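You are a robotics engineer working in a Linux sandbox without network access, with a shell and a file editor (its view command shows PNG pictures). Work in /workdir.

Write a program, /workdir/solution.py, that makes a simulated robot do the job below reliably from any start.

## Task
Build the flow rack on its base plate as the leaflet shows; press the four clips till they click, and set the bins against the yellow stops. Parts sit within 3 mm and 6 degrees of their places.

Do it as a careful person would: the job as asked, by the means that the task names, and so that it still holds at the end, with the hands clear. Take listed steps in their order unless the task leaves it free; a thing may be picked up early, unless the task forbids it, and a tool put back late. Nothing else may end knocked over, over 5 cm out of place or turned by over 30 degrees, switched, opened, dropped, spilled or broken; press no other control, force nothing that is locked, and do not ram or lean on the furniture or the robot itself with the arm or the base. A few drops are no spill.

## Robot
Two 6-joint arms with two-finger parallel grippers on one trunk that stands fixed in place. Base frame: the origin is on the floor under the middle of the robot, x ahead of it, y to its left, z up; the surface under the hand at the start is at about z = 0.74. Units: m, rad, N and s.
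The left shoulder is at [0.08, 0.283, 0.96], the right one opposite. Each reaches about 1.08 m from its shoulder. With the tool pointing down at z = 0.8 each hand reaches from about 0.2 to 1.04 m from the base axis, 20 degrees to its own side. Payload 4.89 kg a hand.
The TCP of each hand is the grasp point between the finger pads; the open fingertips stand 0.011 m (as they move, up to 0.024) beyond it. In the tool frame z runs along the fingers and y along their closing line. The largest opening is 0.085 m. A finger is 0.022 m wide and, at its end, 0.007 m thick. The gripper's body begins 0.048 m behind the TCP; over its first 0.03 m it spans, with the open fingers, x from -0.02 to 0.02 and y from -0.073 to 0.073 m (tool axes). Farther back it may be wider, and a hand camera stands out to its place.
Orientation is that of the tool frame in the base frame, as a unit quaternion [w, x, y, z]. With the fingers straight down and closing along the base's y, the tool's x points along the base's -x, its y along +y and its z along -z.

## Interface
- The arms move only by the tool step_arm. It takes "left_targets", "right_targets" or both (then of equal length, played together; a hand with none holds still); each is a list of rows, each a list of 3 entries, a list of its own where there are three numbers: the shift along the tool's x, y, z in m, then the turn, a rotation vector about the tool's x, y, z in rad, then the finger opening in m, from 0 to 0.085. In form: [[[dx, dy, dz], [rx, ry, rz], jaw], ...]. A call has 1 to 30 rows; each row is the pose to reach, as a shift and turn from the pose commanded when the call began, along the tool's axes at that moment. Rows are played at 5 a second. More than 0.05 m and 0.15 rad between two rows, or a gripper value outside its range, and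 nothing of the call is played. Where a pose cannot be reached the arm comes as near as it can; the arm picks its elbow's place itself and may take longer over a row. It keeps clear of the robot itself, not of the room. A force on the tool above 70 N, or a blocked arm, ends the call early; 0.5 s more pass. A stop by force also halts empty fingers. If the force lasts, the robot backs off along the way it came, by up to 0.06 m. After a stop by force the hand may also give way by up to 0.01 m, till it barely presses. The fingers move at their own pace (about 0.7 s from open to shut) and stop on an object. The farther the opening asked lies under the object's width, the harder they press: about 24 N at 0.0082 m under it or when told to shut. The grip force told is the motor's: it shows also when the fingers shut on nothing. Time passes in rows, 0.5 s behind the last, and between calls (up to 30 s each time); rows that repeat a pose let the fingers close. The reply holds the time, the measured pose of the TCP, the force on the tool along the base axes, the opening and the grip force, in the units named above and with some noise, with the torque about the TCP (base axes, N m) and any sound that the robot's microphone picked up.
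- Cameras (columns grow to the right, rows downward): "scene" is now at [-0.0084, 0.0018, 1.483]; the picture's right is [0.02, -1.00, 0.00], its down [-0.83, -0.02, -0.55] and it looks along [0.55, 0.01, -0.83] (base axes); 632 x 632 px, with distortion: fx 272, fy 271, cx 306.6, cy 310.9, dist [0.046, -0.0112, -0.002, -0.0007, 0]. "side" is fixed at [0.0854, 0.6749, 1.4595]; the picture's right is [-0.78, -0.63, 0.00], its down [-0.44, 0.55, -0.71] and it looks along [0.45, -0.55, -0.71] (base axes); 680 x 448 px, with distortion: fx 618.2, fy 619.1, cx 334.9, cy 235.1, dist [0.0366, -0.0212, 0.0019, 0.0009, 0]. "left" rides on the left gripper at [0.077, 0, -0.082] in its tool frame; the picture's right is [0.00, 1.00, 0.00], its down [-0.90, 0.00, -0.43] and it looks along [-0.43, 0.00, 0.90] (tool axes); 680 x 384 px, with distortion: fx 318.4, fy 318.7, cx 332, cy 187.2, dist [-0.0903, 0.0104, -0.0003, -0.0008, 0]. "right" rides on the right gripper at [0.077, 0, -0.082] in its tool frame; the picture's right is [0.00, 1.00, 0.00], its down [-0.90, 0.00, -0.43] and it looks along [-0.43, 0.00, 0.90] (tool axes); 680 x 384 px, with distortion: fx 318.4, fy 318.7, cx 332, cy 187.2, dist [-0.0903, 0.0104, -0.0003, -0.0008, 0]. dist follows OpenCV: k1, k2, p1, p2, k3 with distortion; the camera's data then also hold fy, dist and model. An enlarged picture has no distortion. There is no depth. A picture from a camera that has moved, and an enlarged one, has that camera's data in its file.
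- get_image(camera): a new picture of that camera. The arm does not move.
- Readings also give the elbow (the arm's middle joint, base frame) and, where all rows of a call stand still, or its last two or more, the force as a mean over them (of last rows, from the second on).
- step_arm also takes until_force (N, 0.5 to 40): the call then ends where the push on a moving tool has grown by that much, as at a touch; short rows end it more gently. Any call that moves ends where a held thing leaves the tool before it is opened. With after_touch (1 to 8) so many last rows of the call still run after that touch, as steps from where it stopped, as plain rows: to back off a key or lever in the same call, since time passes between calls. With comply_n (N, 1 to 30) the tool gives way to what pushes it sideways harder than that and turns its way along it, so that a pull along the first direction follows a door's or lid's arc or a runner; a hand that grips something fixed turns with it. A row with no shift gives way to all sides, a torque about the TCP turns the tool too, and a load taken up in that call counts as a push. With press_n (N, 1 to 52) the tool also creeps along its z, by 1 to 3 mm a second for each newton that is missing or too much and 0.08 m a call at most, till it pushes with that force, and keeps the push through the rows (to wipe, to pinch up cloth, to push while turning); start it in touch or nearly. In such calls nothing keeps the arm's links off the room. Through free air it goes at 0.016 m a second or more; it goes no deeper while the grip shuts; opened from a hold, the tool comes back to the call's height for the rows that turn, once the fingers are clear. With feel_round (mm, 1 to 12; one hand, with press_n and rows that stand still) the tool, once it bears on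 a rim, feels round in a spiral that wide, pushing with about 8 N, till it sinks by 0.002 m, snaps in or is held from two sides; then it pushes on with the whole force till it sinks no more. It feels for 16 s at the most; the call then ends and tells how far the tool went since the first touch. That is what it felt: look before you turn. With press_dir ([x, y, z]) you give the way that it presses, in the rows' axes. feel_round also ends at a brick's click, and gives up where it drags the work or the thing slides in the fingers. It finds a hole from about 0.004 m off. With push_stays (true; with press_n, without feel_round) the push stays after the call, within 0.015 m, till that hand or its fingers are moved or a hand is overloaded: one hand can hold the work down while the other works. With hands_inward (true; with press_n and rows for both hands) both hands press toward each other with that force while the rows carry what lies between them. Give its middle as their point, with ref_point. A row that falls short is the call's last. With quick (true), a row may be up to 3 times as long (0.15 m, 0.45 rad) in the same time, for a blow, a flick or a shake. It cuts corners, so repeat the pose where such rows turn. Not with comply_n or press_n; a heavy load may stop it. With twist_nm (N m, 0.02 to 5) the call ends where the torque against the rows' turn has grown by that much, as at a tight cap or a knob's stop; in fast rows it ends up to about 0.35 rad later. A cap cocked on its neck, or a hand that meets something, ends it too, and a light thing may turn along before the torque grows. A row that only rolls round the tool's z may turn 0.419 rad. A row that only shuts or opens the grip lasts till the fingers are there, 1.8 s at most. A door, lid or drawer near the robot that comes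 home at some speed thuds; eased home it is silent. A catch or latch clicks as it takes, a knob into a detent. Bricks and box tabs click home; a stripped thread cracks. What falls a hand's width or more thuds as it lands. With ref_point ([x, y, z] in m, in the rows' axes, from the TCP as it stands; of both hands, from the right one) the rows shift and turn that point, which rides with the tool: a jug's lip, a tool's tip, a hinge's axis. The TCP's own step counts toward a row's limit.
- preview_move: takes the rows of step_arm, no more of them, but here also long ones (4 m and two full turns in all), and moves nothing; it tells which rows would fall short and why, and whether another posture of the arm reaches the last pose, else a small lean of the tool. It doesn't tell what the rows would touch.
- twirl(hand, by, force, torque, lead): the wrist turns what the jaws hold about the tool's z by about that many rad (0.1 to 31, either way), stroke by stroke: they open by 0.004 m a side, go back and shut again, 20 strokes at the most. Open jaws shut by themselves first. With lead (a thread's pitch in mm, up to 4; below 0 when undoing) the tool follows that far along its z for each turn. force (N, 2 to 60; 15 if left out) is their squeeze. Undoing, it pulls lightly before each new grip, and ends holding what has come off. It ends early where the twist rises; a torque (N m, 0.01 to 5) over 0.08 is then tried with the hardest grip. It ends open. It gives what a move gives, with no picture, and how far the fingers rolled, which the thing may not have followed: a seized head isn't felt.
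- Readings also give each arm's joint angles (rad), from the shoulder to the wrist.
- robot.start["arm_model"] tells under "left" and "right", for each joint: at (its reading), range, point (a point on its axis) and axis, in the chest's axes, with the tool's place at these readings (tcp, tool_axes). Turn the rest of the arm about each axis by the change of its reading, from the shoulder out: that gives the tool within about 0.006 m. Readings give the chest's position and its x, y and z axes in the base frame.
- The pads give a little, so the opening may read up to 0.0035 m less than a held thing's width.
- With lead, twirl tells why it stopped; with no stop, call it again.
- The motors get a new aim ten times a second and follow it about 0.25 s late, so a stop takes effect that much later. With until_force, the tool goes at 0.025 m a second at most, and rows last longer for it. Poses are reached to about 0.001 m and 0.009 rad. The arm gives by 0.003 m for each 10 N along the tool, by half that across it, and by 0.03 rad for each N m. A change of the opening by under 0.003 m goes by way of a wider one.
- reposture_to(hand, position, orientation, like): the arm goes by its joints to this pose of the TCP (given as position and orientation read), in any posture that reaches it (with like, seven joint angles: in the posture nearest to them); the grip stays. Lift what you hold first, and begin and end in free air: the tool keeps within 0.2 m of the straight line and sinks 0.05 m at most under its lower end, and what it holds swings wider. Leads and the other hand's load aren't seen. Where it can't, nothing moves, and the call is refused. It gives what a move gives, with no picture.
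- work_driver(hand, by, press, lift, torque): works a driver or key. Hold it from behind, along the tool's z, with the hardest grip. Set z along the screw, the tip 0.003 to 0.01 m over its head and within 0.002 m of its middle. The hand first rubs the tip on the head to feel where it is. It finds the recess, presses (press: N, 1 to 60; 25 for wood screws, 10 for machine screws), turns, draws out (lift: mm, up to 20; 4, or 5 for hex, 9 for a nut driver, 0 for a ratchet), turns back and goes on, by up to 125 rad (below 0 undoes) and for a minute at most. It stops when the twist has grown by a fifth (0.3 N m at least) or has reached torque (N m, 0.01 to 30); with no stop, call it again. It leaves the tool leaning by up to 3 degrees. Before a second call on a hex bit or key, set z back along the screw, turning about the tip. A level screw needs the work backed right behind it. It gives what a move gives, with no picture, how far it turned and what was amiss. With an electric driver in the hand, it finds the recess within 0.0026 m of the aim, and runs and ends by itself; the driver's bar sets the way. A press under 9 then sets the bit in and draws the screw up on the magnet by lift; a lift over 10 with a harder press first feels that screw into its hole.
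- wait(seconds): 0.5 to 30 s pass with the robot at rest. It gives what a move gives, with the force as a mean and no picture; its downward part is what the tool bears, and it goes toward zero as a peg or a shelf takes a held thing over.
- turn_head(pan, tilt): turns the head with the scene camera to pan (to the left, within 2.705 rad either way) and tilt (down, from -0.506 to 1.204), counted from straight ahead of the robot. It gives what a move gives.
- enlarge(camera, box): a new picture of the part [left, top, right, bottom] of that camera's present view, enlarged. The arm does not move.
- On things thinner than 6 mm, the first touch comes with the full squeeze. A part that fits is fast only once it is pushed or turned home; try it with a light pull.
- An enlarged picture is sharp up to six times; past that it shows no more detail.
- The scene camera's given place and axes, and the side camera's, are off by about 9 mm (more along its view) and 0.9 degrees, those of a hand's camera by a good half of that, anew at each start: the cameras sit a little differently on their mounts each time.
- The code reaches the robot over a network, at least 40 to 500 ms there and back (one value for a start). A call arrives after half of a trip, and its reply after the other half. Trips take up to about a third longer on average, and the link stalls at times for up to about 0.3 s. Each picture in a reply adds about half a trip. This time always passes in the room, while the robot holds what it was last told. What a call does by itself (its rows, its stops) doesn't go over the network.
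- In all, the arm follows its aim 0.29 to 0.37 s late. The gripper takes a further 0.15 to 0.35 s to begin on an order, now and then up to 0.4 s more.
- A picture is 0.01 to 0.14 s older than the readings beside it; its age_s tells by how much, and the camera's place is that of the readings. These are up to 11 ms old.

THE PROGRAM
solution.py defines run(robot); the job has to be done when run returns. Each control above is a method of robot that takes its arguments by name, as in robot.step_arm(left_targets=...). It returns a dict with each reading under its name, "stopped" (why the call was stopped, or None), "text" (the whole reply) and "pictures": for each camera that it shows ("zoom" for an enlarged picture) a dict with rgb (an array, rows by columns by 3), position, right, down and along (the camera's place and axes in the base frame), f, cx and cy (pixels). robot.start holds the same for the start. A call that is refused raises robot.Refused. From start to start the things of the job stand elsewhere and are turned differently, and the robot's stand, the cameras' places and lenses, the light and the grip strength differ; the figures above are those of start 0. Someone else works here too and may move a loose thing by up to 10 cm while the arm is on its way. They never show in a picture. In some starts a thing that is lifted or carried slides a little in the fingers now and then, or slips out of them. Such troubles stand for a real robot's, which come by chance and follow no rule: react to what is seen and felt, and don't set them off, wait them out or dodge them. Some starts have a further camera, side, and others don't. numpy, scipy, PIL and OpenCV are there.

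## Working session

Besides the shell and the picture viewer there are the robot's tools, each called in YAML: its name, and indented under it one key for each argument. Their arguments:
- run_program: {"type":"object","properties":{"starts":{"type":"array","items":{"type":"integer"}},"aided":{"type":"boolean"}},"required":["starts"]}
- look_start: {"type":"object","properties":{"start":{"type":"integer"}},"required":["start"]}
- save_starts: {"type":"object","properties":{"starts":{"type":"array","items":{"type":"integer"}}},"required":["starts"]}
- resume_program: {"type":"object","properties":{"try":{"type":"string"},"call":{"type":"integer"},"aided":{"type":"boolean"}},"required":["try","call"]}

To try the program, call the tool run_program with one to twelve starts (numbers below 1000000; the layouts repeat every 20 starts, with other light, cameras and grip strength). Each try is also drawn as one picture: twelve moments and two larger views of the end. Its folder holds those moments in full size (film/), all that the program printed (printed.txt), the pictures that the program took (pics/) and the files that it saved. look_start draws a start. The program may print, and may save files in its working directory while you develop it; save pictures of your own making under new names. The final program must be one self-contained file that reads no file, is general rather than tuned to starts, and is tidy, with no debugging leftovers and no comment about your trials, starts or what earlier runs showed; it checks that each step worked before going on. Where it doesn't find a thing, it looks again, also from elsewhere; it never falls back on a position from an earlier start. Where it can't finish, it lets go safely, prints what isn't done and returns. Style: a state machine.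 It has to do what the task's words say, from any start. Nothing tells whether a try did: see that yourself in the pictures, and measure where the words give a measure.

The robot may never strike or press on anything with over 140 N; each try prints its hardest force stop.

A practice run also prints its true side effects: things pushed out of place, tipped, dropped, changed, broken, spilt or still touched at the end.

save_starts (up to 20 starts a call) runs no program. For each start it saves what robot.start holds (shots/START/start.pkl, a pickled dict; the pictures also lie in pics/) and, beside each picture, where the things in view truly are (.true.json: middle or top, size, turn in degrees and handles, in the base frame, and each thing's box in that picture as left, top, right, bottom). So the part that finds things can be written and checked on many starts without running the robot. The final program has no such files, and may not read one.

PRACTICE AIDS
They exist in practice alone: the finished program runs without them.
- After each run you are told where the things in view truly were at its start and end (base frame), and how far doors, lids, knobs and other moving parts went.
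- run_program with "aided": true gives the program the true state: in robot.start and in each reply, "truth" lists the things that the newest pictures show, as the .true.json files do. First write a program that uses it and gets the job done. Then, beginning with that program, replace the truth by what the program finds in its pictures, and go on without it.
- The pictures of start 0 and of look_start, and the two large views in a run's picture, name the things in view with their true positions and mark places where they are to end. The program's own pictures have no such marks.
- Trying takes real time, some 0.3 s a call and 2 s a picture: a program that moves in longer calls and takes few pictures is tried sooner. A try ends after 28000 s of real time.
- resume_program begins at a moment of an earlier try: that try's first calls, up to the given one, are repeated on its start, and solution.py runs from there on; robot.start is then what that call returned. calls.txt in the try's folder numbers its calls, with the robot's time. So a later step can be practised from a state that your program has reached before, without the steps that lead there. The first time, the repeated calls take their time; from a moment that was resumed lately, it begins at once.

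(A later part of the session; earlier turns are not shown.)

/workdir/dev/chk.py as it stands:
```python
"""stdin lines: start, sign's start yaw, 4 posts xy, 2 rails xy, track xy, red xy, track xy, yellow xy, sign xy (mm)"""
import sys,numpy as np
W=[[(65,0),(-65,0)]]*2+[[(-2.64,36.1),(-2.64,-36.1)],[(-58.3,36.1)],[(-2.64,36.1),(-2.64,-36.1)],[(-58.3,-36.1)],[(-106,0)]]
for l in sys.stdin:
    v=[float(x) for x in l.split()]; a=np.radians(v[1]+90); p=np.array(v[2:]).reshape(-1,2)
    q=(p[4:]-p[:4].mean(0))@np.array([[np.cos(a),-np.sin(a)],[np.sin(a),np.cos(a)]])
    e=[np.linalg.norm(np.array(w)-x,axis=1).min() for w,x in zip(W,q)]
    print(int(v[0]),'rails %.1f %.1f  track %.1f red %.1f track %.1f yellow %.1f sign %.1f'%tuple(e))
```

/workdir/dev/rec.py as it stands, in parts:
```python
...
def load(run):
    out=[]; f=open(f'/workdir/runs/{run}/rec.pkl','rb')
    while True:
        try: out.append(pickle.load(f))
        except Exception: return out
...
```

View /tmp/b.png

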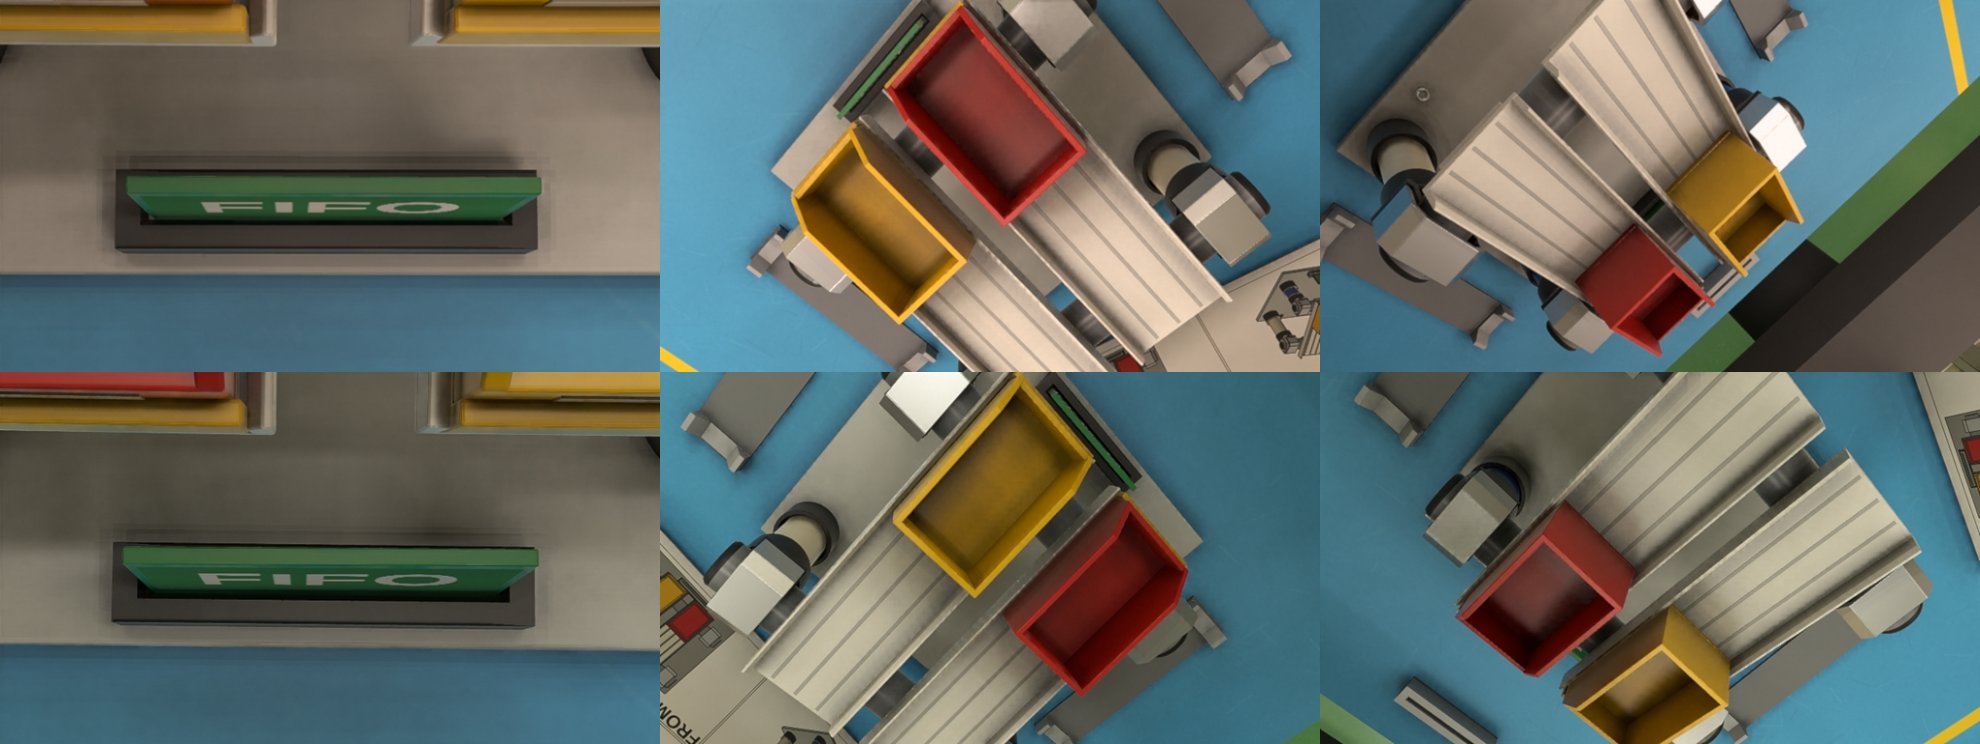

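run_program:
  starts: [208,209,210,211,212,213,214,215]

```text
start 208: the program ran to its end; ended at 1630 s after 600 calls; force stops 0; side effects: none; picture: runs/035_start208/film.png
truly, at the start (base frame, m): long cream post middle [0.564, 0.119, 0.787], turned 166.0 degrees; black pipe saddle middle [0.395, -0.002, 0.762], turned 25.0 degrees; long cream post middle [0.784, -0.276, 0.787], turned -43.0 degrees; black pipe saddle middle [0.545, -0.22, 0.762], turned 144.0 degrees; short blue post middle [0.525, 0.081, 0.775], turned -24.0 degrees; black pipe saddle middle [0.469, -0.022, 0.762], turned 114.0 degrees; short blue post middle [0.62, -0.196, 0.775], turned 56.0 degrees; black pipe saddle middle [0.671, -0.312, 0.762], turned 40.0 degrees; grey pipe rail middle [0.733, -0.07, 0.754], turned 45.0 degrees; grey pipe rail middle [0.768, -0.081, 0.76], turned 45.0 degrees; white glide track middle [0.481, 0.221, 0.759], turned -42.0 degrees; small red bin middle [0.386, 0.102, 0.761], turned 45.0 degrees; white glide track middle [0.833, -0.144, 0.759], turned -50.0 degrees; small yellow bin middle [0.721, -0.234, 0.761], turned 34.0 degrees; green sign middle [0.492, -0.13, 0.766], turned -45.0 degrees; steel pipe clip middle [0.536, -0.044, 0.753], turned -57.0 degrees
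truly, at the end (base frame, m): long cream post middle [0.648, 0.146, 0.795], turned 177.0 degrees; black pipe saddle middle [0.556, 0.054, 0.82], turned -45.0 degrees; long cream post middle [0.768, 0.025, 0.795], turned -17.0 degrees; black pipe saddle middle [0.648, 0.146, 0.845], turned 135.0 degrees; short blue post middle [0.556, 0.054, 0.783], turned -26.0 degrees; black pipe saddle middle [0.768, 0.026, 0.845], turned 135.0 degrees; short blue post middle [0.676, -0.066, 0.783], turned 65.0 degrees; black pipe saddle middle [0.676, -0.066, 0.82], turned -45.0 degrees; grey pipe rail middle [0.616, -0.005, 0.836], turned 135.0 degrees; grey pipe rail middle [0.708, 0.087, 0.861], turned -45.0 degrees; white glide track middle [0.635, 0.063, 0.862], turned -45.0 degrees; small red bin middle [0.595, 0.025, 0.876], turned -45.0 degrees; white glide track middle [0.686, 0.012, 0.862], turned -45.0 degrees; small yellow bin middle [0.647, -0.027, 0.876], turned -45.0 degrees; green sign middle [0.587, -0.035, 0.771], turned 135.0 degrees; steel pipe clip middle [0.677, -0.066, 0.841], turned 134.0 degrees
saddle (back right), grasp: the fingers closed to 30 mm
clip (front right), carry: stopped in row 12 (right hand): the held thing left the tool; the commanded pose is now the measured one
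track (left): stopped 4 mm above its place
sign (front slot): not seen in its place
The flow rack is built.

start 209: the program ran to its end; ended at 840 s after 393 calls; force stops 0; side effects: none; picture: runs/035_start209/film.png
truly, at the start (base frame, m): long cream post middle [0.493, 0.096, 0.787], turned -39.0 degrees; black pipe saddle middle [0.494, 0.011, 0.762], turned 92.0 degrees; long cream post middle [0.773, -0.263, 0.787], turned -85.0 degrees; black pipe saddle middle [0.636, -0.124, 0.762], turned -152.0 degrees; short blue post middle [0.55, 0.066, 0.775], turned 14.0 degrees; black pipe saddle middle [0.429, 0.061, 0.762], turned -27.0 degrees; short blue post middle [0.701, -0.082, 0.775], turned 165.0 degrees; black pipe saddle middle [0.701, -0.215, 0.762], turned -52.0 degrees; grey pipe rail middle [0.612, 0.216, 0.76], turned 45.0 degrees; grey pipe rail middle [0.778, 0.044, 0.762], turned 127.0 degrees; white glide track middle [0.545, 0.281, 0.759], turned -45.0 degrees; small red bin middle [0.437, 0.156, 0.761], turned 38.0 degrees; white glide track middle [0.967, -0.04, 0.759], turned -39.0 degrees; small yellow bin middle [0.853, -0.147, 0.761], turned 25.0 degrees; green sign middle [0.563, -0.059, 0.766], turned -45.0 degrees; steel pipe clip middle [0.59, 0.029, 0.753], turned -54.0 degrees
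truly, at the end (base frame, m): long cream post middle [0.718, 0.216, 0.795], turned -14.0 degrees; black pipe saddle middle [0.839, 0.096, 0.845], turned 135.0 degrees; long cream post middle [0.839, 0.096, 0.795], turned 146.0 degrees; black pipe saddle middle [0.627, 0.125, 0.82], turned 135.0 degrees; short blue post middle [0.627, 0.124, 0.783], turned 5.0 degrees; black pipe saddle middle [0.718, 0.217, 0.845], turned -45.0 degrees; short blue post middle [0.747, 0.004, 0.783], turned 155.0 degrees; black pipe saddle middle [0.747, 0.005, 0.82], turned -45.0 degrees; grey pipe rail middle [0.779, 0.155, 0.861], turned 135.0 degrees; grey pipe rail middle [0.688, 0.065, 0.836], turned 135.0 degrees; white glide track middle [0.705, 0.134, 0.862], turned -45.0 degrees; small red bin middle [0.666, 0.094, 0.876], turned -45.0 degrees; white glide track middle [0.756, 0.083, 0.862], turned -45.0 degrees; small yellow bin middle [0.717, 0.043, 0.876], turned -45.0 degrees; green sign middle [0.659, 0.036, 0.771], turned 135.0 degrees; steel pipe clip middle [0.839, 0.096, 0.866], turned -45.0 degrees
The flow rack is built.

start 210: the program ran to its end; ended at 866 s after 388 calls; force stops 0; side effects: none; picture: runs/035_start210/film.png
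truly, at the start (base frame, m): long cream post middle [0.31, 0.074, 0.787], turned 160.0 degrees; black pipe saddle middle [0.44, 0.029, 0.762], turned 109.0 degrees; long cream post middle [0.61, -0.16, 0.787], turned -20.0 degrees; black pipe saddle middle [0.501, -0.18, 0.762], turned 179.0 degrees; short blue post middle [0.558, -0.045, 0.775], turned -117.0 degrees; black pipe saddle middle [0.389, -0.025, 0.762], turned -59.0 degrees; short blue post middle [0.819, -0.164, 0.775], turned 36.0 degrees; black pipe saddle middle [0.585, -0.224, 0.762], turned 130.0 degrees; grey pipe rail middle [0.53, 0.152, 0.754], turned -135.0 degrees; grey pipe rail middle [0.733, -0.045, 0.76], turned 45.0 degrees; white glide track middle [0.51, 0.289, 0.759], turned -51.0 degrees; small red bin middle [0.384, 0.118, 0.761], turned 28.0 degrees; white glide track middle [0.807, -0.074, 0.759], turned -50.0 degrees; small yellow bin middle [0.692, -0.21, 0.761], turned -109.0 degrees; green sign middle [0.457, -0.095, 0.766], turned -45.0 degrees; steel pipe clip middle [0.459, -0.044, 0.753], turned -121.0 degrees
truly, at the end (base frame, m): long cream post middle [0.612, 0.181, 0.795], turned -178.0 degrees; black pipe saddle middle [0.733, 0.06, 0.845], turned 135.0 degrees; long cream post middle [0.733, 0.061, 0.795], turned 7.0 degrees; black pipe saddle middle [0.521, 0.089, 0.82], turned 135.0 degrees; short blue post middle [0.521, 0.089, 0.783], turned -97.0 degrees; black pipe saddle middle [0.613, 0.181, 0.845], turned -46.0 degrees; short blue post middle [0.641, -0.031, 0.783], turned 63.0 degrees; black pipe saddle middle [0.641, -0.031, 0.82], turned 135.0 degrees; grey pipe rail middle [0.581, 0.029, 0.836], turned -45.0 degrees; grey pipe rail middle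 [0.672, 0.121, 0.861], turned 135.0 degrees; white glide track middle [0.65, 0.047, 0.862], turned -45.0 degrees; small red bin middle [0.56, 0.058, 0.876], turned -45.0 degrees; white glide track middle [0.599, 0.097, 0.862], turned -45.0 degrees; small yellow bin middle [0.611, 0.007, 0.876], turned -45.0 degrees; green sign middle [0.552, -0.001, 0.771], turned 135.0 degrees; steel pipe clip middle [0.521, 0.089, 0.841], turned -45.0 degrees
The flow rack is built.

start 211: the program ran to its end; ended at 897 s after 402 calls; force stops 0; side effects: none; picture: runs/035_start211/film.png
truly, at the start (base frame, m): long cream post middle [0.47, 0.048, 0.787], turned 160.0 degrees; black pipe saddle middle [0.591, -0.017, 0.762], turned 51.0 degrees; long cream post middle [0.476, -0.122, 0.787], turned 4.0 degrees; black pipe saddle middle [0.579, -0.169, 0.762], turned 71.0 degrees; short blue post middle [0.477, 0.141, 0.775], turned -67.0 degrees; black pipe saddle middle [0.403, 0.062, 0.762], turned -44.0 degrees; short blue post middle [0.941, 0.014, 0.775], turned -36.0 degrees; black pipe saddle middle [0.642, -0.227, 0.762], turned 37.0 degrees; grey pipe rail middle [0.705, 0.106, 0.762], turned -137.0 degrees; grey pipe rail middle [0.768, -0.01, 0.76], turned 45.0 degrees; white glide track middle [0.532, 0.335, 0.759], turned -49.0 degrees; small red bin middle [0.394, 0.167, 0.761], turned 52.0 degrees; white glide track middle [0.82, -0.05, 0.759], turned -43.0 degrees; small yellow bin middle [0.711, -0.165, 0.761], turned 38.0 degrees; green sign middle [0.492, -0.059, 0.766], turned -45.0 degrees; steel pipe clip middle [0.536, 0.021, 0.753], turned -51.0 degrees
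truly, at the end (base frame, m): long cream post middle [0.648, 0.216, 0.795], turned -163.0 degrees; black pipe saddle middle [0.556, 0.125, 0.82], turned -45.0 degrees; long cream post middle [0.768, 0.096, 0.795], turned 44.0 degrees; black pipe saddle middle [0.768, 0.096, 0.845], turned 135.0 degrees; short blue post middle [0.556, 0.125, 0.783], turned -53.0 degrees; black pipe saddle middle [0.648, 0.216, 0.845], turned -45.0 degrees; short blue post middle [0.676, 0.004, 0.783], turned -139.0 degrees; black pipe saddle middle [0.676, 0.005, 0.82], turned -45.0 degrees; grey pipe rail middle [0.708, 0.156, 0.861], turned 135.0 degrees; grey pipe rail middle [0.616, 0.065, 0.836], turned 135.0 degrees; white glide track middle [0.685, 0.082, 0.862], turned -45.0 degrees; small red bin middle [0.595, 0.095, 0.876], turned -45.0 degrees; white glide track middle [0.633, 0.134, 0.862], turned -45.0 degrees; small yellow bin middle [0.645, 0.044, 0.876], turned -44.0 degrees; green sign middle [0.586, 0.036, 0.771], turned 135.0 degrees; steel pipe clip middle [0.676, 0.005, 0.841], turned -45.0 degrees
The flow rack is built.

start 212: the program ran to its end; ended at 1069 s after 476 calls; force stops 0; side effects: none; picture: runs/035_start212/film.png
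truly, at the start (base frame, m): long cream post middle [0.445, 0.002, 0.787], turned -91.0 degrees; black pipe saddle middle [0.284, -0.187, 0.762], turned -104.0 degrees; long cream post middle [0.335, -0.378, 0.787], turned 160.0 degrees; black pipe saddle middle [0.247, -0.403, 0.762], turned 8.0 degrees; short blue post middle [0.223, -0.283, 0.775], turned 51.0 degrees; black pipe saddle middle [0.267, -0.128, 0.762], turned -99.0 degrees; short blue post middle [0.363, -0.31, 0.775], turned -38.0 degrees; black pipe saddle middle [0.367, -0.442, 0.762], turned -95.0 degrees; grey pipe rail middle [0.486, -0.13, 0.76], turned 0.0 degrees; grey pipe rail middle [0.481, -0.346, 0.762], turned -61.0 degrees; white glide track middle [0.574, -0.042, 0.759], turned -95.0 degrees; small red bin middle [0.351, -0.055, 0.761], turned 16.0 degrees; white glide track middle [0.49, -0.547, 0.759], turned -62.0 degrees; small yellow bin middle [0.348, -0.545, 0.761], turned 1.0 degrees; green sign middle [0.256, -0.29, 0.766], turned -90.0 degrees; steel pipe clip middle [0.356, -0.192, 0.753], turned 14.0 degrees
truly, at the end (base frame, m): long cream post middle [0.561, -0.205, 0.795], turned -117.0 degrees; black pipe saddle middle [0.561, -0.375, 0.845], turned 90.0 degrees; long cream post middle [0.561, -0.375, 0.795], turned 164.0 degrees; black pipe saddle middle [0.431, -0.375, 0.82], turned -90.0 degrees; short blue post middle [0.431, -0.375, 0.783], turned 9.0 degrees; black pipe saddle middle [0.561, -0.205, 0.845], turned -90.0 degrees; short blue post middle [0.431, -0.205, 0.783], turned -16.0 degrees; black pipe saddle middle [0.431, -0.205, 0.82], turned -90.0 degrees; grey pipe rail middle [0.562, -0.29, 0.861], turned 90.0 degrees; grey pipe rail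 middle [0.432, -0.291, 0.836], turned -90.0 degrees; white glide track middle [0.494, -0.254, 0.862], turned -90.0 degrees; small red bin middle [0.438, -0.254, 0.876], turned -90.0 degrees; white glide track middle [0.494, -0.326, 0.862], turned -90.0 degrees; small yellow bin middle [0.438, -0.325, 0.876], turned -90.0 degrees; green sign middle [0.39, -0.29, 0.771], turned 90.0 degrees; steel pipe clip middle [0.561, -0.375, 0.866], turned -90.0 degrees
blue post (front right): the blue post is not seen where it was
saddle (front left), grasp: the fingers closed to 30 mm
saddle (front right): stopped 36 mm above its place
yellow bin (right), carry: stopped in row 15 (right hand): the held thing left the tool; the commanded pose is now the measured one
The flow rack is built.

start 213: the program ran to its end; ended at 1051 s after 427 calls; force stops 0; side effects: none; picture: runs/035_start213/film.png
truly, at the start (base frame, m): long cream post middle [0.577, -0.081, 0.787], turned -176.0 degrees; black pipe saddle middle [0.462, -0.104, 0.762], turned -35.0 degrees; long cream post middle [0.813, -0.322, 0.787], turned 131.0 degrees; black pipe saddle middle [0.604, -0.234, 0.762], turned -130.0 degrees; short blue post middle [0.337, 0.044, 0.775], turned -103.0 degrees; black pipe saddle middle [0.408, -0.051, 0.762], turned -155.0 degrees; short blue post middle [0.692, -0.195, 0.775], turned -17.0 degrees; black pipe saddle middle [0.653, -0.309, 0.762], turned 27.0 degrees; grey pipe rail middle [0.577, 0.11, 0.76], turned 45.0 degrees; grey pipe rail middle [0.758, 0.004, 0.762], turned 104.0 degrees; white glide track middle [0.538, 0.186, 0.759], turned 147.0 degrees; small red bin middle [0.423, 0.06, 0.761], turned 48.0 degrees; white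 glide track middle [0.891, -0.154, 0.759], turned -17.0 degrees; small yellow bin middle [0.753, -0.269, 0.761], turned 49.0 degrees; green sign middle [0.527, -0.165, 0.766], turned -45.0 degrees; steel pipe clip middle [0.514, -0.047, 0.753], turned -12.0 degrees
truly, at the end (base frame, m): long cream post middle [0.683, 0.11, 0.795], turned -151.0 degrees; black pipe saddle middle [0.683, 0.11, 0.845], turned -45.0 degrees; long cream post middle [0.803, -0.01, 0.795], turned 146.0 degrees; black pipe saddle middle [0.712, -0.102, 0.82], turned 135.0 degrees; short blue post middle [0.712, -0.102, 0.783], turned -130.0 degrees; black pipe saddle middle [0.804, -0.01, 0.845], turned 135.0 degrees; short blue post middle [0.591, 0.018, 0.783], turned 7.0 degrees; black pipe saddle middle [0.592, 0.019, 0.82], turned -45.0 degrees; grey pipe rail middle [0.652, -0.041, 0.836], turned 135.0 degrees; grey pipe rail middle [0.744, 0.05, 0.861], turned 135.0 degrees; white glide track middle [0.67, 0.028, 0.862], turned -45.0 degrees; small red bin middle [0.63, -0.011, 0.876], turned -45.0 degrees; white glide track middle [0.721, -0.023, 0.862], turned -45.0 degrees; small yellow bin middle [0.682, -0.062, 0.876], turned -45.0 degrees; green sign middle [0.622, -0.07, 0.771], turned 135.0 degrees; steel pipe clip middle [0.804, -0.01, 0.866], turned -45.0 degrees
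sign (front slot), carry: stopped in row 9 (right hand): the held thing left the tool; the commanded pose is now the measured one
The flow rack is built.

start 214: the program ran to its end; ended at 905 s after 426 calls; force stops 0; side effects: none; picture: runs/035_start214/film.png
truly, at the start (base frame, m): long cream post middle [0.477, 0.038, 0.787], turned -68.0 degrees; black pipe saddle middle [0.388, -0.037, 0.762], turned -34.0 degrees; long cream post middle [0.823, -0.153, 0.787], turned 176.0 degrees; black pipe saddle middle [0.512, -0.155, 0.762], turned -60.0 degrees; short blue post middle [0.6, -0.158, 0.775], turned -35.0 degrees; black pipe saddle middle [0.32, 0.031, 0.762], turned -17.0 degrees; short blue post middle [0.561, -0.214, 0.775], turned -121.0 degrees; black pipe saddle middle [0.656, -0.315, 0.762], turned 122.0 degrees; grey pipe rail middle [0.506, 0.181, 0.76], turned 45.0 degrees; grey pipe rail middle [0.662, 0.069, 0.762], turned -80.0 degrees; white glide track middle [0.445, 0.242, 0.759], turned 123.0 degrees; small red bin middle [0.351, 0.127, 0.761], turned 42.0 degrees; white glide track middle [0.813, -0.067, 0.759], turned -43.0 degrees; small yellow bin middle [0.674, -0.222, 0.761], turned 42.0 degrees; green sign middle [0.457, -0.095, 0.766], turned -45.0 degrees; steel pipe clip middle [0.567, -0.094, 0.753], turned -63.0 degrees
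truly, at the end (base frame, m): long cream post middle [0.612, 0.181, 0.795], turned -51.0 degrees; black pipe saddle middle [0.612, 0.181, 0.845], turned -45.0 degrees; long cream post middle [0.733, 0.061, 0.795], turned -161.0 degrees; black pipe saddle middle [0.733, 0.06, 0.845], turned -45.0 degrees; short blue post middle [0.641, -0.031, 0.783], turned -14.0 degrees; black pipe saddle middle [0.521, 0.089, 0.82], turned -45.0 degrees; short blue post middle [0.521, 0.089, 0.783], turned -101.0 degrees; black pipe saddle middle [0.641, -0.031, 0.82], turned 135.0 degrees; grey pipe rail middle [0.581, 0.03, 0.836], turned 135.0 degrees; grey pipe rail middle [0.672, 0.12, 0.861], turned -45.0 degrees; white glide track middle [0.65, 0.046, 0.862], turned -45.0 degrees; small red bin middle [0.559, 0.059, 0.876], turned -45.0 degrees; white glide track middle [0.599, 0.098, 0.862], turned -45.0 degrees; small yellow bin middle [0.61, 0.007, 0.876], turned -45.0 degrees; green sign middle [0.551, -0.001, 0.771], turned 135.0 degrees; steel pipe clip middle [0.733, 0.06, 0.866], turned -45.0 degrees
sign (front slot): not seen in its place
The flow rack is built.

start 215: the program ran to its end; ended at 790 s after 378 calls; force stops 0; side effects: none; picture: runs/035_start215/film.png
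truly, at the start (base frame, m): long cream post middle [0.649, -0.079, 0.787], turned -119.0 degrees; black pipe saddle middle [0.397, -0.038, 0.762], turned -23.0 degrees; long cream post middle [0.398, 0.065, 0.787], turned -94.0 degrees; black pipe saddle middle [0.508, -0.156, 0.762], turned 89.0 degrees; short blue post middle [0.456, 0.04, 0.775], turned -38.0 degrees; black pipe saddle middle [0.346, 0.019, 0.762], turned -53.0 degrees; short blue post middle [0.597, -0.123, 0.775], turned 59.0 degrees; black pipe saddle middle [0.565, -0.199, 0.762], turned -16.0 degrees; grey pipe rail middle [0.506, 0.181, 0.76], turned 45.0 degrees; grey pipe rail middle [0.613, 0.09, 0.762], turned -27.0 degrees; white glide track middle [0.483, 0.269, 0.759], turned -43.0 degrees; small red bin middle [0.356, 0.146, 0.761], turned 48.0 degrees; white glide track middle [0.832, -0.088, 0.759], turned -56.0 degrees; small yellow bin middle [0.677, -0.223, 0.761], turned 169.0 degrees; green sign middle [0.457, -0.095, 0.766], turned -45.0 degrees; steel pipe clip middle [0.478, -0.016, 0.753], turned -27.0 degrees
truly, at the end (base frame, m): long cream post middle [0.733, 0.061, 0.795], turned -113.0 degrees; black pipe saddle middle [0.733, 0.06, 0.845], turned -45.0 degrees; long cream post middle [0.612, 0.181, 0.795], turned -67.0 degrees; black pipe saddle middle [0.641, -0.031, 0.82], turned 135.0 degrees; short blue post middle [0.641, -0.031, 0.783], turned -44.0 degrees; black pipe saddle middle [0.612, 0.181, 0.845], turned -45.0 degrees; short blue post middle [0.521, 0.089, 0.783], turned 75.0 degrees; black pipe saddle middle [0.521, 0.089, 0.82], turned -45.0 degrees; grey pipe rail middle [0.673, 0.12, 0.861], turned 135.0 degrees; grey pipe rail middle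 [0.581, 0.029, 0.836], turned -45.0 degrees; white glide track middle [0.599, 0.098, 0.862], turned -45.0 degrees; small red bin middle [0.56, 0.058, 0.876], turned -45.0 degrees; white glide track middle [0.65, 0.047, 0.862], turned -45.0 degrees; small yellow bin middle [0.611, 0.007, 0.876], turned -45.0 degrees; green sign middle [0.552, -0.001, 0.771], turned 135.0 degrees; steel pipe clip middle [0.612, 0.181, 0.866], turned -45.0 degrees
The flow rack is built.
```

```bash
cd /workdir/dev; python3 chk.py <<'E'
208 -45 648 146 768 25 556 54 676 -66 616 -5 708 87 635 63 595 25 686 12 647 -27 587 -35
209 -45 718 216 839 96 627 124 747 4 779 155 688 65 705 134 666 94 756 83 717 43 659 36
210 -45 612 181 733 61 521 89 641 -31 581 29 672 121 650 47 560 58 599 97 611 7 552 -1
211 -45 648 216 768 96 556 125 676 4 708 156 616 65 685 82 595 95 633 134 645 44 586 36
212 -90 561 -205 561 -375 431 -375 431 -205 562 -290 432 -291 494 -254 438 -254 494 -326 438 -325 390 -290
213 -45 683 110 803 -10 712 -102 591 18 652 -41 744 50 670 28 630 -11 721 -23 682 -62 622 -70
214 -45 612 181 733 61 641 -31 521 89 581 30 672 120 650 46 559 59 599 98 610 7 551 -1
215 -45 733 61 612 181 641 -31 521 89 673 120 581 29 599 98 560 58 650 47 611 7 552 -1
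E
for s in 208 209 210 211 212 213 214 215; do (OMP_NUM_THREADS=1 python3 post.py 035_start$s 2>&1 | tail -1) & done; wait
python3 - <<'E'
import glob,cv2,numpy as np
rows=[]
for s in range(208,216):
    r=f'035_start{s}'
    fs=sorted(glob.glob(f'/workdir/runs/{r}/pics/*zoom.png'),key=lambda f:int(f.split('/')[-1].split('_')[0]))[-3:-1]
    im=np.hstack([cv2.resize(cv2.imread(f),(480,271)) for f in fs]); cv2.putText(im,str(s),(5,25),0,.8,(0,255,255),2); rows.append(im)
cv2.imwrite('/tmp/b.png',np.vstack([np.hstack(rows[i:i+2]) for i in range(0,8,2)]))
E
for s in 208 209 210 211 212 213 214 215; do echo -n "$s clicks: "; grep -ci click /workdir/runs/035_start$s/calls.txt; done; head -5 /workdir/runs/035_start208/calls.txt | cut -c1-300
```

```text
208 rails 1.2 1.3  track 0.6 red 1.0 track 0.5 yellow 0.7 sign 0.2
209 rails 1.0 1.5  track 0.5 red 0.3 track 0.6 yellow 0.3 sign 1.5
210 rails 0.2 0.7  track 0.7 red 1.3 track 1.7 yellow 1.3 sign 1.1
211 rails 0.2 0.7  track 1.1 red 0.5 track 1.6 yellow 1.4 sign 1.3
212 rails 1.0 1.4  track 0.6 red 0.3 track 0.6 yellow 1.1 sign 0.0
213 rails 1.2 0.8  track 0.4 red 0.9 track 0.4 yellow 0.9 sign 1.0
214 rails 1.0 1.2  track 1.7 red 1.0 track 0.8 yellow 1.6 sign 1.3
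215 rails 1.0 0.2  track 0.8 red 1.3 track 0.7 yellow 1.3 sign 1.1
035_start214 rail -0.0? | rail 0.6? | clip 85.5 | clip -85.3 | clip 85.3 | clip -84.8 | trac 36.6 | trac -36.4 | yell -57.6,-36.1 | red  -57.1,36.9 | sign -106.0,-0.2 lean 2.1
035_start211 rail -0.2 | rail 0.6 | clip 84.8 | clip -85.6 | clip 85.1 | clip -84.7 | trac 37.2? | trac -36.0 | yell -58.7,-34.8 | red  -58.6,36.7 | sign -105.6,4.4 lean 1.5
035_start208 rail 1.5? | rail 0.7? | clip 85.1 | clip -84.3 | clip 85.0 | clip -84.4 | trac 36.1? | trac -35.8 | yell -58.4,-35.9 | red  -58.5,36.9 | sign -107.4,1.3 lean 5.8
035_start209 rail -0.7? | rail -0.3? | clip 85.5 | clip -84.5 | clip 85.4 | clip -84.3 | trac 35.9 | trac -35.1 | yell -59.7,-35.4 | red  -59.5,36.0 | sign -108.1,0.4 lean 3.7
035_start215 rail -0.9 | rail -0.3? | clip 83.8 | clip -85.2 | clip 84.0 | clip -85.3 | trac 35.7 | trac -36.6 | yell -58.9,-36.6 | red  -58.9,35.2 | sign -105.3,-0.9 lean 0.5
035_start210 rail 0.3? | rail -0.2? | clip 84.4 | clip -86.5 | clip 84.6 | clip -85.8 | trac 35.1 | trac -36.9 | yell -59.9,-37.6 | red  -60.4,34.7 | sign -105.9,-0.2 lean 0.5
035_start213 rail 0.5 | rail -0.5? | clip 85.8 | clip -85.7 | clip 86.3 | clip -86.0 | trac 36.7 | trac -36.6 | yell -56.9,-36.9 | red  -57.8,36.7 | sign -106.1,0.3 lean 0.3
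035_start212 rail -0.1 | rail -0.8 | clip 85.6 | clip -85.1 | clip 85.0 | clip -85.2 | trac 36.1 | trac -35.7 | yell -58.2,-34.9 | red  -58.3,36.1 | sign -105.9,0.1 lean 0.5
208 clicks: 0
209 clicks: 0
210 clicks: 0
211 clicks: 0
212 clicks: 0
213 clicks: 0
214 clicks: 0
215 clicks: 0
1 4.2 s step_arm
2 8.5 s step_arm
3 15.2 s step_arm
4 15.6 s enlarge
5 22.3 s enlarge
```

View /tmp/b.png

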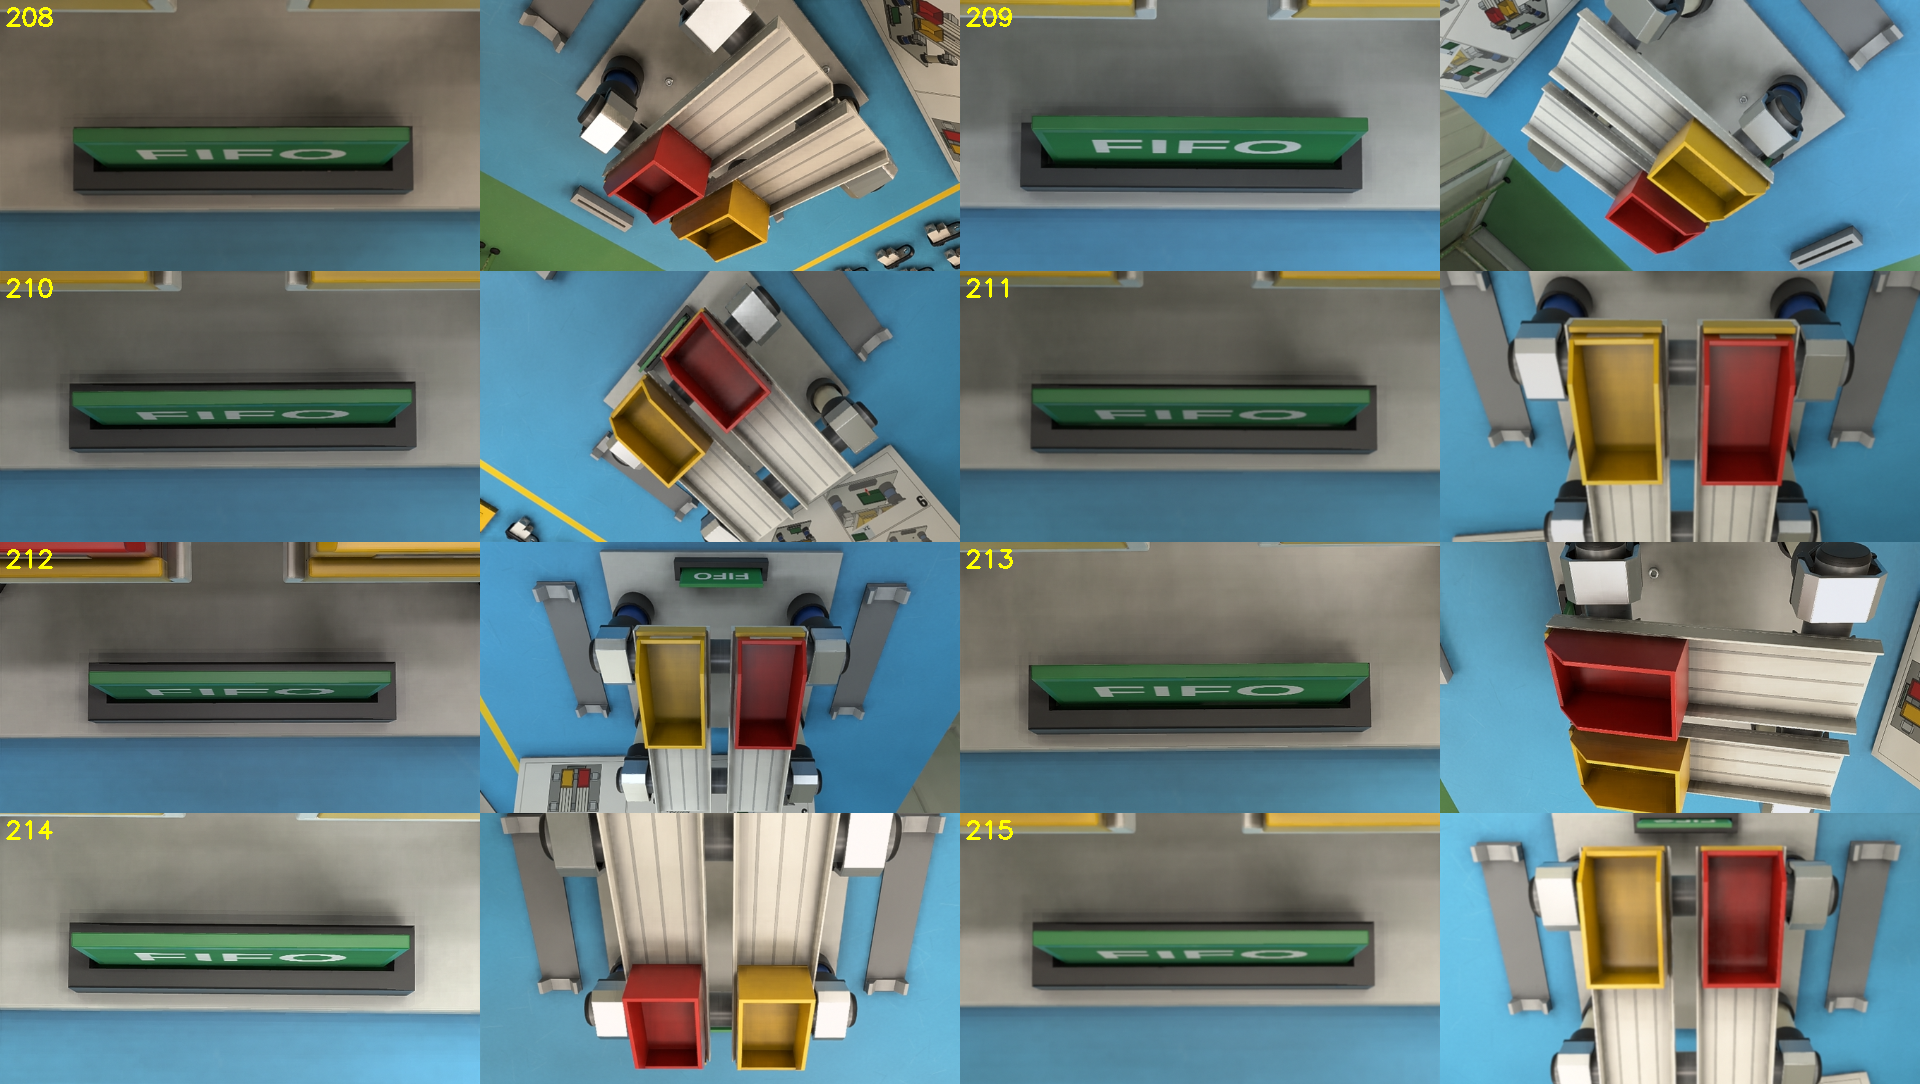

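```bash
cd /workdir; grep -n -i "sign" solution.py | head -70; echo; grep -n -i -E "trial|debug|truth|aided|earlier run|start [0-9]|open\(|imwrite|pickle|TODO" solution.py; diff <(cat runs/035_start215/solution.py) solution.py && echo same; wc -l solution.py; python3 -m pyflakes solution.py 2>&1 | head
```

```text
332:    """The rails' cradles beside the plate and the sign's holder before it, in the rack's frame."""
407:            tips = np.add(spot, depth * along + shift * np.sign(to_camera @ lengthwise) * lengthwise) * MM
420:    """The holds that take the sign with the fingertips' very edges where it lies flat."""
425:            shift = np.sign(along) * (0.8 - 11 * abs(across)) * MM * X
497:SIGN = Kind("sign", centred([("green", box((0, 3), (0, 70), (0, 46)))]), (ON_END,), (UPRIGHT, HALF_TURN),
551:    sign = place(SIGN, "front slot", UPRIGHT, (-106, 0, 31), [(-20, 0, 35), (0, 0, 17)], 11,
553:    return posts + saddles + rails + clips + tracks + bins + [sign]
1198:    """The part; the top of a sign that has fallen over is the half that bears the white letters."""
1199:    def whiteness(sign):
1200:        letters = moved(sign.pose, np.array([(0, y, z) for y in range(-22, 23) for z in (4, 8, 12)]) * MM)
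1201:        return sum(abs(unit(view.eye - sign.position) @ sign.pose[:3, 0])
1204:    if part.kind is not SIGN:
1207:    return first_of(sign for sign in ways if sign.pose[2, 2] > 0.9) or max(ways, key=whiteness)
2122:        elif target.place and self.load.kind is SIGN:  # Left under strain, it would tip over in its wide slot.
2139:        if place and place.kind is SIGN:

802:        trial = nudged(thing.pose, heading * np.eye(6)[5])
803:        _, outline, skin = facing(shape, tuple((moved(inverse(trial), view.eye) / 0.03).round() * 0.03))
804:        outline, skin = thinned(outline, 120), thinned(without_gloss(trial, shape, skin), 40)
806:                          view.project(moved(trial, shape.skin[0][skin])))
812:        pixels = view.project(moved(trial, points))
813:        along = view.project(moved(trial, points + MM * directions)) - pixels
818:            trial[:3, 3] = view.point_at(view.project(thing.position) + shift, thing.position[2])
819:            best = Thing(shape, trial, thing.kind, scores.max())
1123:    def ease_open(self, jaw):
1510:    def is_open(way):
2140:            arm.ease_open(plan.put.jaw)
same
2250 solution.py
python3.13: No module named pyflakes
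```

```bash
cd /workdir; grep -n "def measured" -A42 solution.py; grep -n -i "click" solution.py
```

```text
1382:    def measured(self, place, views):
1383-        """The part at a place as the views show it."""
1384-        wanted, others = self.wanted(place), self.things(without=self.placed.get(place))
1385-        play = np.array(place.play) * (np.array(place.play) > (5 * MM,) * 3 + (10 * DEG,) * 3)
1386-        guesses = [wanted.at(nudged(wanted.pose, share * play, wanted.pose))
1387-                   for share in ((0, -0.3, 0.3, -0.6, 0.6) if play.any() else (0,))]
1388-        return best_fit(guesses, views, place.play, others, reaches=(2.5, 1.5, 1), axes=wanted.pose)
1389-
1390-    def in_place(self, place, part):
1391-        return part.score > DOUBTFUL and length(deviation(part, self.frame @ place.pose) / TOLERANCE) < 1
1392-
1393-    def is_fast(self, place):
1394-        """Whether a placed part is snapped on, or lies under a later one."""
1395-        later = [self.wanted(other) for other in PLACES[PLACES.index(place) + 1:] if other in self.placed]
1396-        return place.kind is CLIP or any(part.clearance([self.wanted(place)], 2 * MM) < MM for part in later)
1397-
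1398-    def seems_off(self, place, views):
1399-        """Whether the views show that a placed part may have left its place."""
1400-        part = self.placed[place]
1401-        return (coverage(part, views, self.things(without=part)) > 0.5
1402-                and not self.in_place(place, self.measured(place, views)))
1403-
1404-
1405-# ---------------------------------------------------------------------------------------- planning
1406-
1407-STANDOFF = 0.1
1408-HOVER = 0.02 * Z
1409-BERTH = 0.02
1410-BENCH_BACK = 0.33
1411-FINGER_GAPS = np.array([6, 3.5, 1.9]) * MM  # Fingers told to open by less go by way of a wider opening.
1412-LEAST_GAP = 1.0 * MM
1413-PROBED = np.array([15, 30, 50, 75, 100]) * MM
1414-RISES = np.arange(20, 150, 20) * MM
1415-
1416-
1417-def first_of(options):
1418-    return next(filter(None, options), None)
1419-
1420-
1421-def backed(tool, distance):
1422-    return tool @ pose(-distance * Z)
1423-
1424-
986:        self.clicked = False
1095:        self.clicked |= any(sound in str(self.reply.get("heard")) for sound in ("snap", "click"))
2058:        self.seatings, arm.clicked = 0, False
2111:        self.felt_home = arm.clicked or (short < 3 * MM and self.load.kind is not CLIP)
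2133:            if arm.clicked or not 3 * MM < (arm.pose - home)[:3, 3] @ up < before - 0.5 * MM:
2159:        above, arm.clicked = arm.aim, False
2164:        if abs(short) > TOLERANCE[0] and not arm.clicked:
2170:        if place.kind is CLIP and self.arm.clicked:
```

```bash
cd /workdir; sed -n 312,342p solution.py; sed -n 495,500p solution.py; sed -n 549,553p solution.py; python3 - <<'E'
import glob,cv2,numpy as np,json
rows=[]
for s in (208,209):
    f=sorted(glob.glob(f'/workdir/runs/035_start{s}/pics/*zoom.png'),key=lambda f:int(f.split('/')[-1].split('_')[0]))[-3]
    im=cv2.imread(f); print(f,im.shape,json.load(open(f[:-3]+'json')))
    rows.append(cv2.resize((255*(im[140:310]/255.)**.6).astype('u1'),None,fx=2.5,fy=2.5,interpolation=cv2.INTER_CUBIC))
cv2.imwrite('/tmp/b.png',np.vstack(rows))
E
```

```text
    return centred([floor, stop] + fins + mirrored([("grey", wall)], Y), 3 * MM)


def bin_shape(colour):
    side = prism([(-40, 0), (40, 0), (40, 42), (-22, 42), (-40, 24)], 1.25) + 22.75 * MM * Y
    floor = box((-40, 40), (-24, 24), (0, 3))
    front = box((-40, -37.5), (-24, 24), (0, 24))
    back = box((37.5, 40), (-24, 24), (0, 42))
    return centred([(colour, c) for c in (floor, front, back)] + mirrored([(colour, side)], Y))


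def plate_shape():
    sockets = [("black", lathed([(18.45, 8), (18.45, 33)]) + np.array([x, y, 0]) * MM)
               for x in (-65, 65) for y in (-85, 85)]
    slot = ("black", box((-113.9, -98.2), (-41.9, 41.9), (8, 21)))
    plate = ("grey", box((-117.8, 89.8), (-109.8, 109.8), (0, 8)))
    return Shape([plate, slot] + sockets, 4 * MM)


def stand_shapes():
    """The rails' cradles beside the plate and the sign's holder before it, in the rack's frame."""
    blocks = [("grey", np.concatenate([box(ends, (8, 19), (0, 6)), box(ends, (15.5, 19), (16,))]))
              for ends in ((-88, -76), (56, 68))]
    cradle = [("grey", box((-88, 68), (-19, 19), (0, 3)))] + mirrored(blocks, Y)
    holder = (mirrored([("grey", box((2, 9), (-42, 42), (0, 17)))], X)
              + mirrored([("grey", box((-2, 2), (36, 42), (0, 17)))], Y))
    return [Shape([(colour, corners + shift) for colour, corners in solids], 4 * MM)
            for solids, shift in ((cradle, 0.16 * Y), (cradle, -0.16 * Y), (holder, -0.24 * X))]


def fingertip(jaw):
                          (Y, 3, (0, 26.5, 10)), (Y, 3, (0, -26.5, 10))))
RED_BIN, YELLOW_BIN = bin_kind("red"), bin_kind("yellow")
SIGN = Kind("sign", centred([("green", box((0, 3), (0, 70), (0, 46)))]), (ON_END,), (UPRIGHT, HALF_TURN),
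            holds(Y, 70, (0, 0, 8), (8, 2)) + nips(Y, 70, (0, 0, 8), 4) + nips(Z, 46, (0, 0, 0), MAKESHIFT),
            footings=(3 * MM,))
PLATE = Kind("base plate", plate_shape())
    bins = [place(kind, track.where, track.pose, (-52, 0, 24), [(4, 0, 18)], 4, (20, 3, 0, 0, 0, 3), track)
            for kind, track in ((YELLOW_BIN, tracks[1]), (RED_BIN, tracks[0]))]
    sign = place(SIGN, "front slot", UPRIGHT, (-106, 0, 31), [(-20, 0, 35), (0, 0, 17)], 11,
                 (5.2, 2, 0, 0, 12, 3))
    return posts + saddles + rails + clips + tracks + bins + [sign]
/workdir/runs/035_start208/pics/647_zoom.png (385, 680, 3) {'position': [0.5694, -0.0545, 0.9793], 'right': [0.7091, -0.7051, -0.0031], 'down': [-0.7032, -0.7068, -0.0774], 'along': [0.0524, 0.057, -0.997], 'f': 1210.9, 'cx': 357.1, 'cy': 308.4, 'age_s': 0.029}
/workdir/runs/035_start209/pics/430_zoom.png (385, 680, 3) {'position': [0.6387, 0.015, 0.9815], 'right': [0.7088, -0.7054, 0.0018], 'down': [-0.7026, -0.7063, -0.0858], 'along': [0.0619, 0.0595, -0.9963], 'f': 1239.9, 'cx': 293.8, 'cy': 264.0, 'age_s': 0.041}
```

View /tmp/b.png

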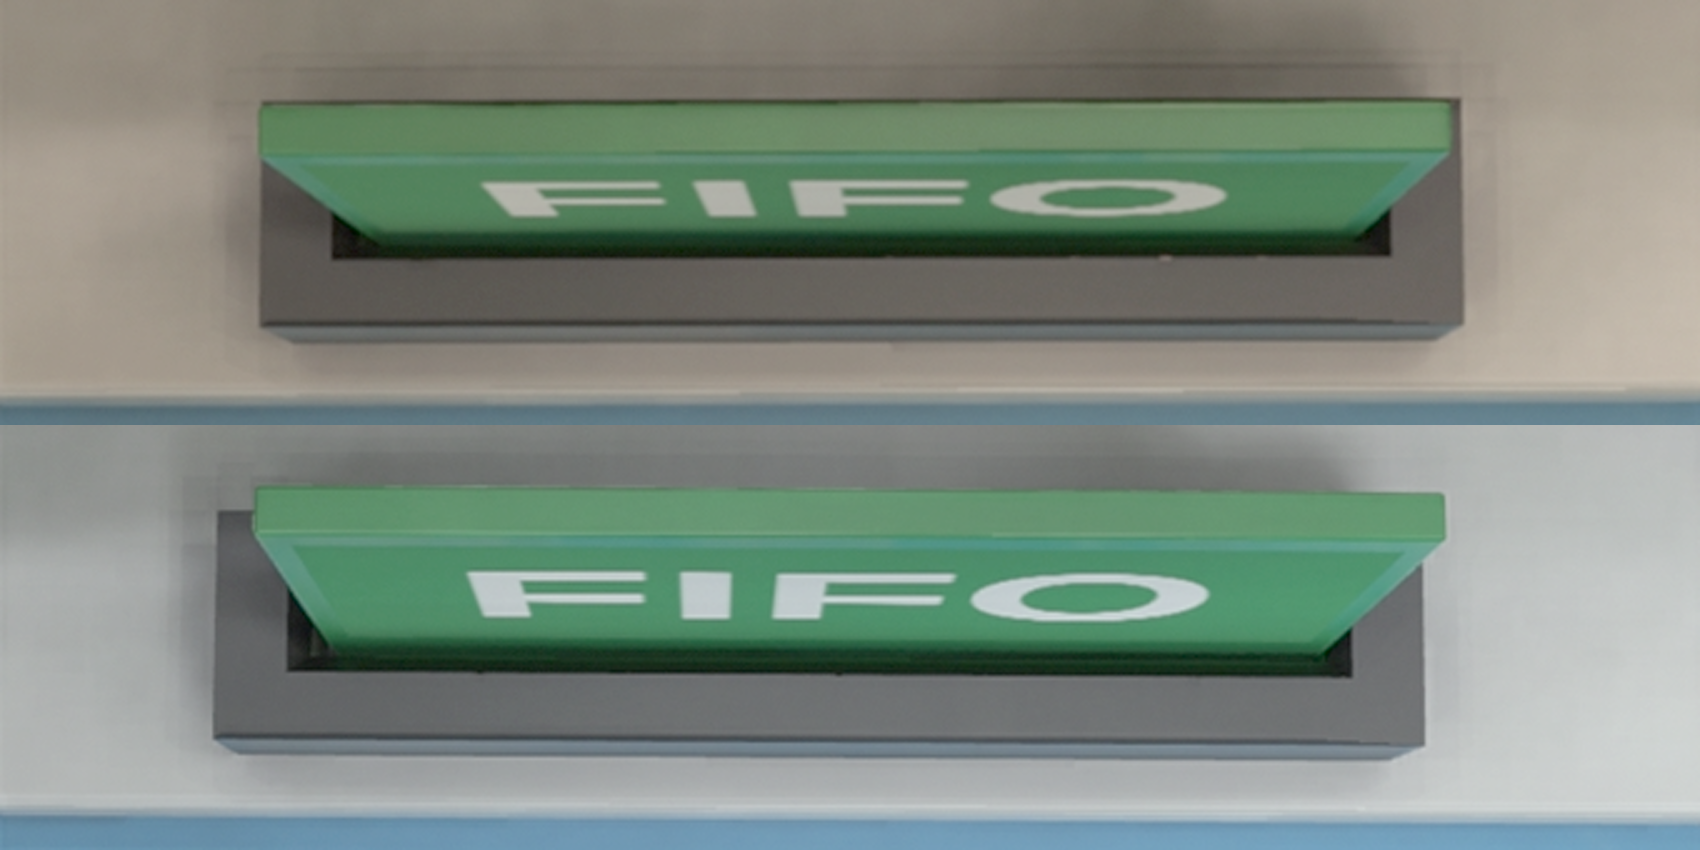

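```bash
cd /workdir; python3 - <<'E'
import glob,cv2,numpy as np,json
for s in range(200,216):
    r=('034' if s<208 else '035')+f'_start{s}'
    f=sorted(glob.glob(f'runs/{r}/pics/*zoom.png'),key=lambda f:int(f.split('/')[-1].split('_')[0]))[-3]
    c=json.load(open(f[:-3]+'json')); K=4
    im=cv2.resize(cv2.imread(f),None,fx=K,fy=K,interpolation=cv2.INTER_CUBIC).astype(float)+4
    g=(im[...,1]-im[...,2])/(im[...,1]+im[...,2]); m=((g>.13)&(im[...,1]>im[...,0]*.98)).astype('u1')
    n,l,st,_=cv2.connectedComponentsWithStats(m); k=1+np.argmax(st[1:,4]*(st[1:,2]<560*K)); m=l==k
    ys=np.where(m.sum(1)>150*K)[0]; L=np.array([np.argmax(m[y]) for y in ys]); R=np.array([m.shape[1]-np.argmax(m[y,::-1]) for y in ys])
    w=R-L; top=np.argmax(w); sel=(np.arange(len(ys))>top)&(w<.98*w.max())&(w>.87*w.max())
    a=np.polyfit(ys[sel],w[sel],1); yv=-a[1]/a[0]/K
    nad=np.degrees(np.arctan2(-c['down'][2],-c['along'][2])); print(s,sel.sum(),'lean %.1f'%(np.degrees(np.arctan((yv-c['cy'])/c['f']))-nad))
E
```

```text
200 78 lean 0.8Traceback (most recent call last):
  File "<stdin>", line 10, in <module>
    return _wrapfunc(a, 'argmax', axis=axis, out=out, **kwds)
    return bound(*args, **kwds)
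ValueError: attempt to get argmax of an empty sequence
```

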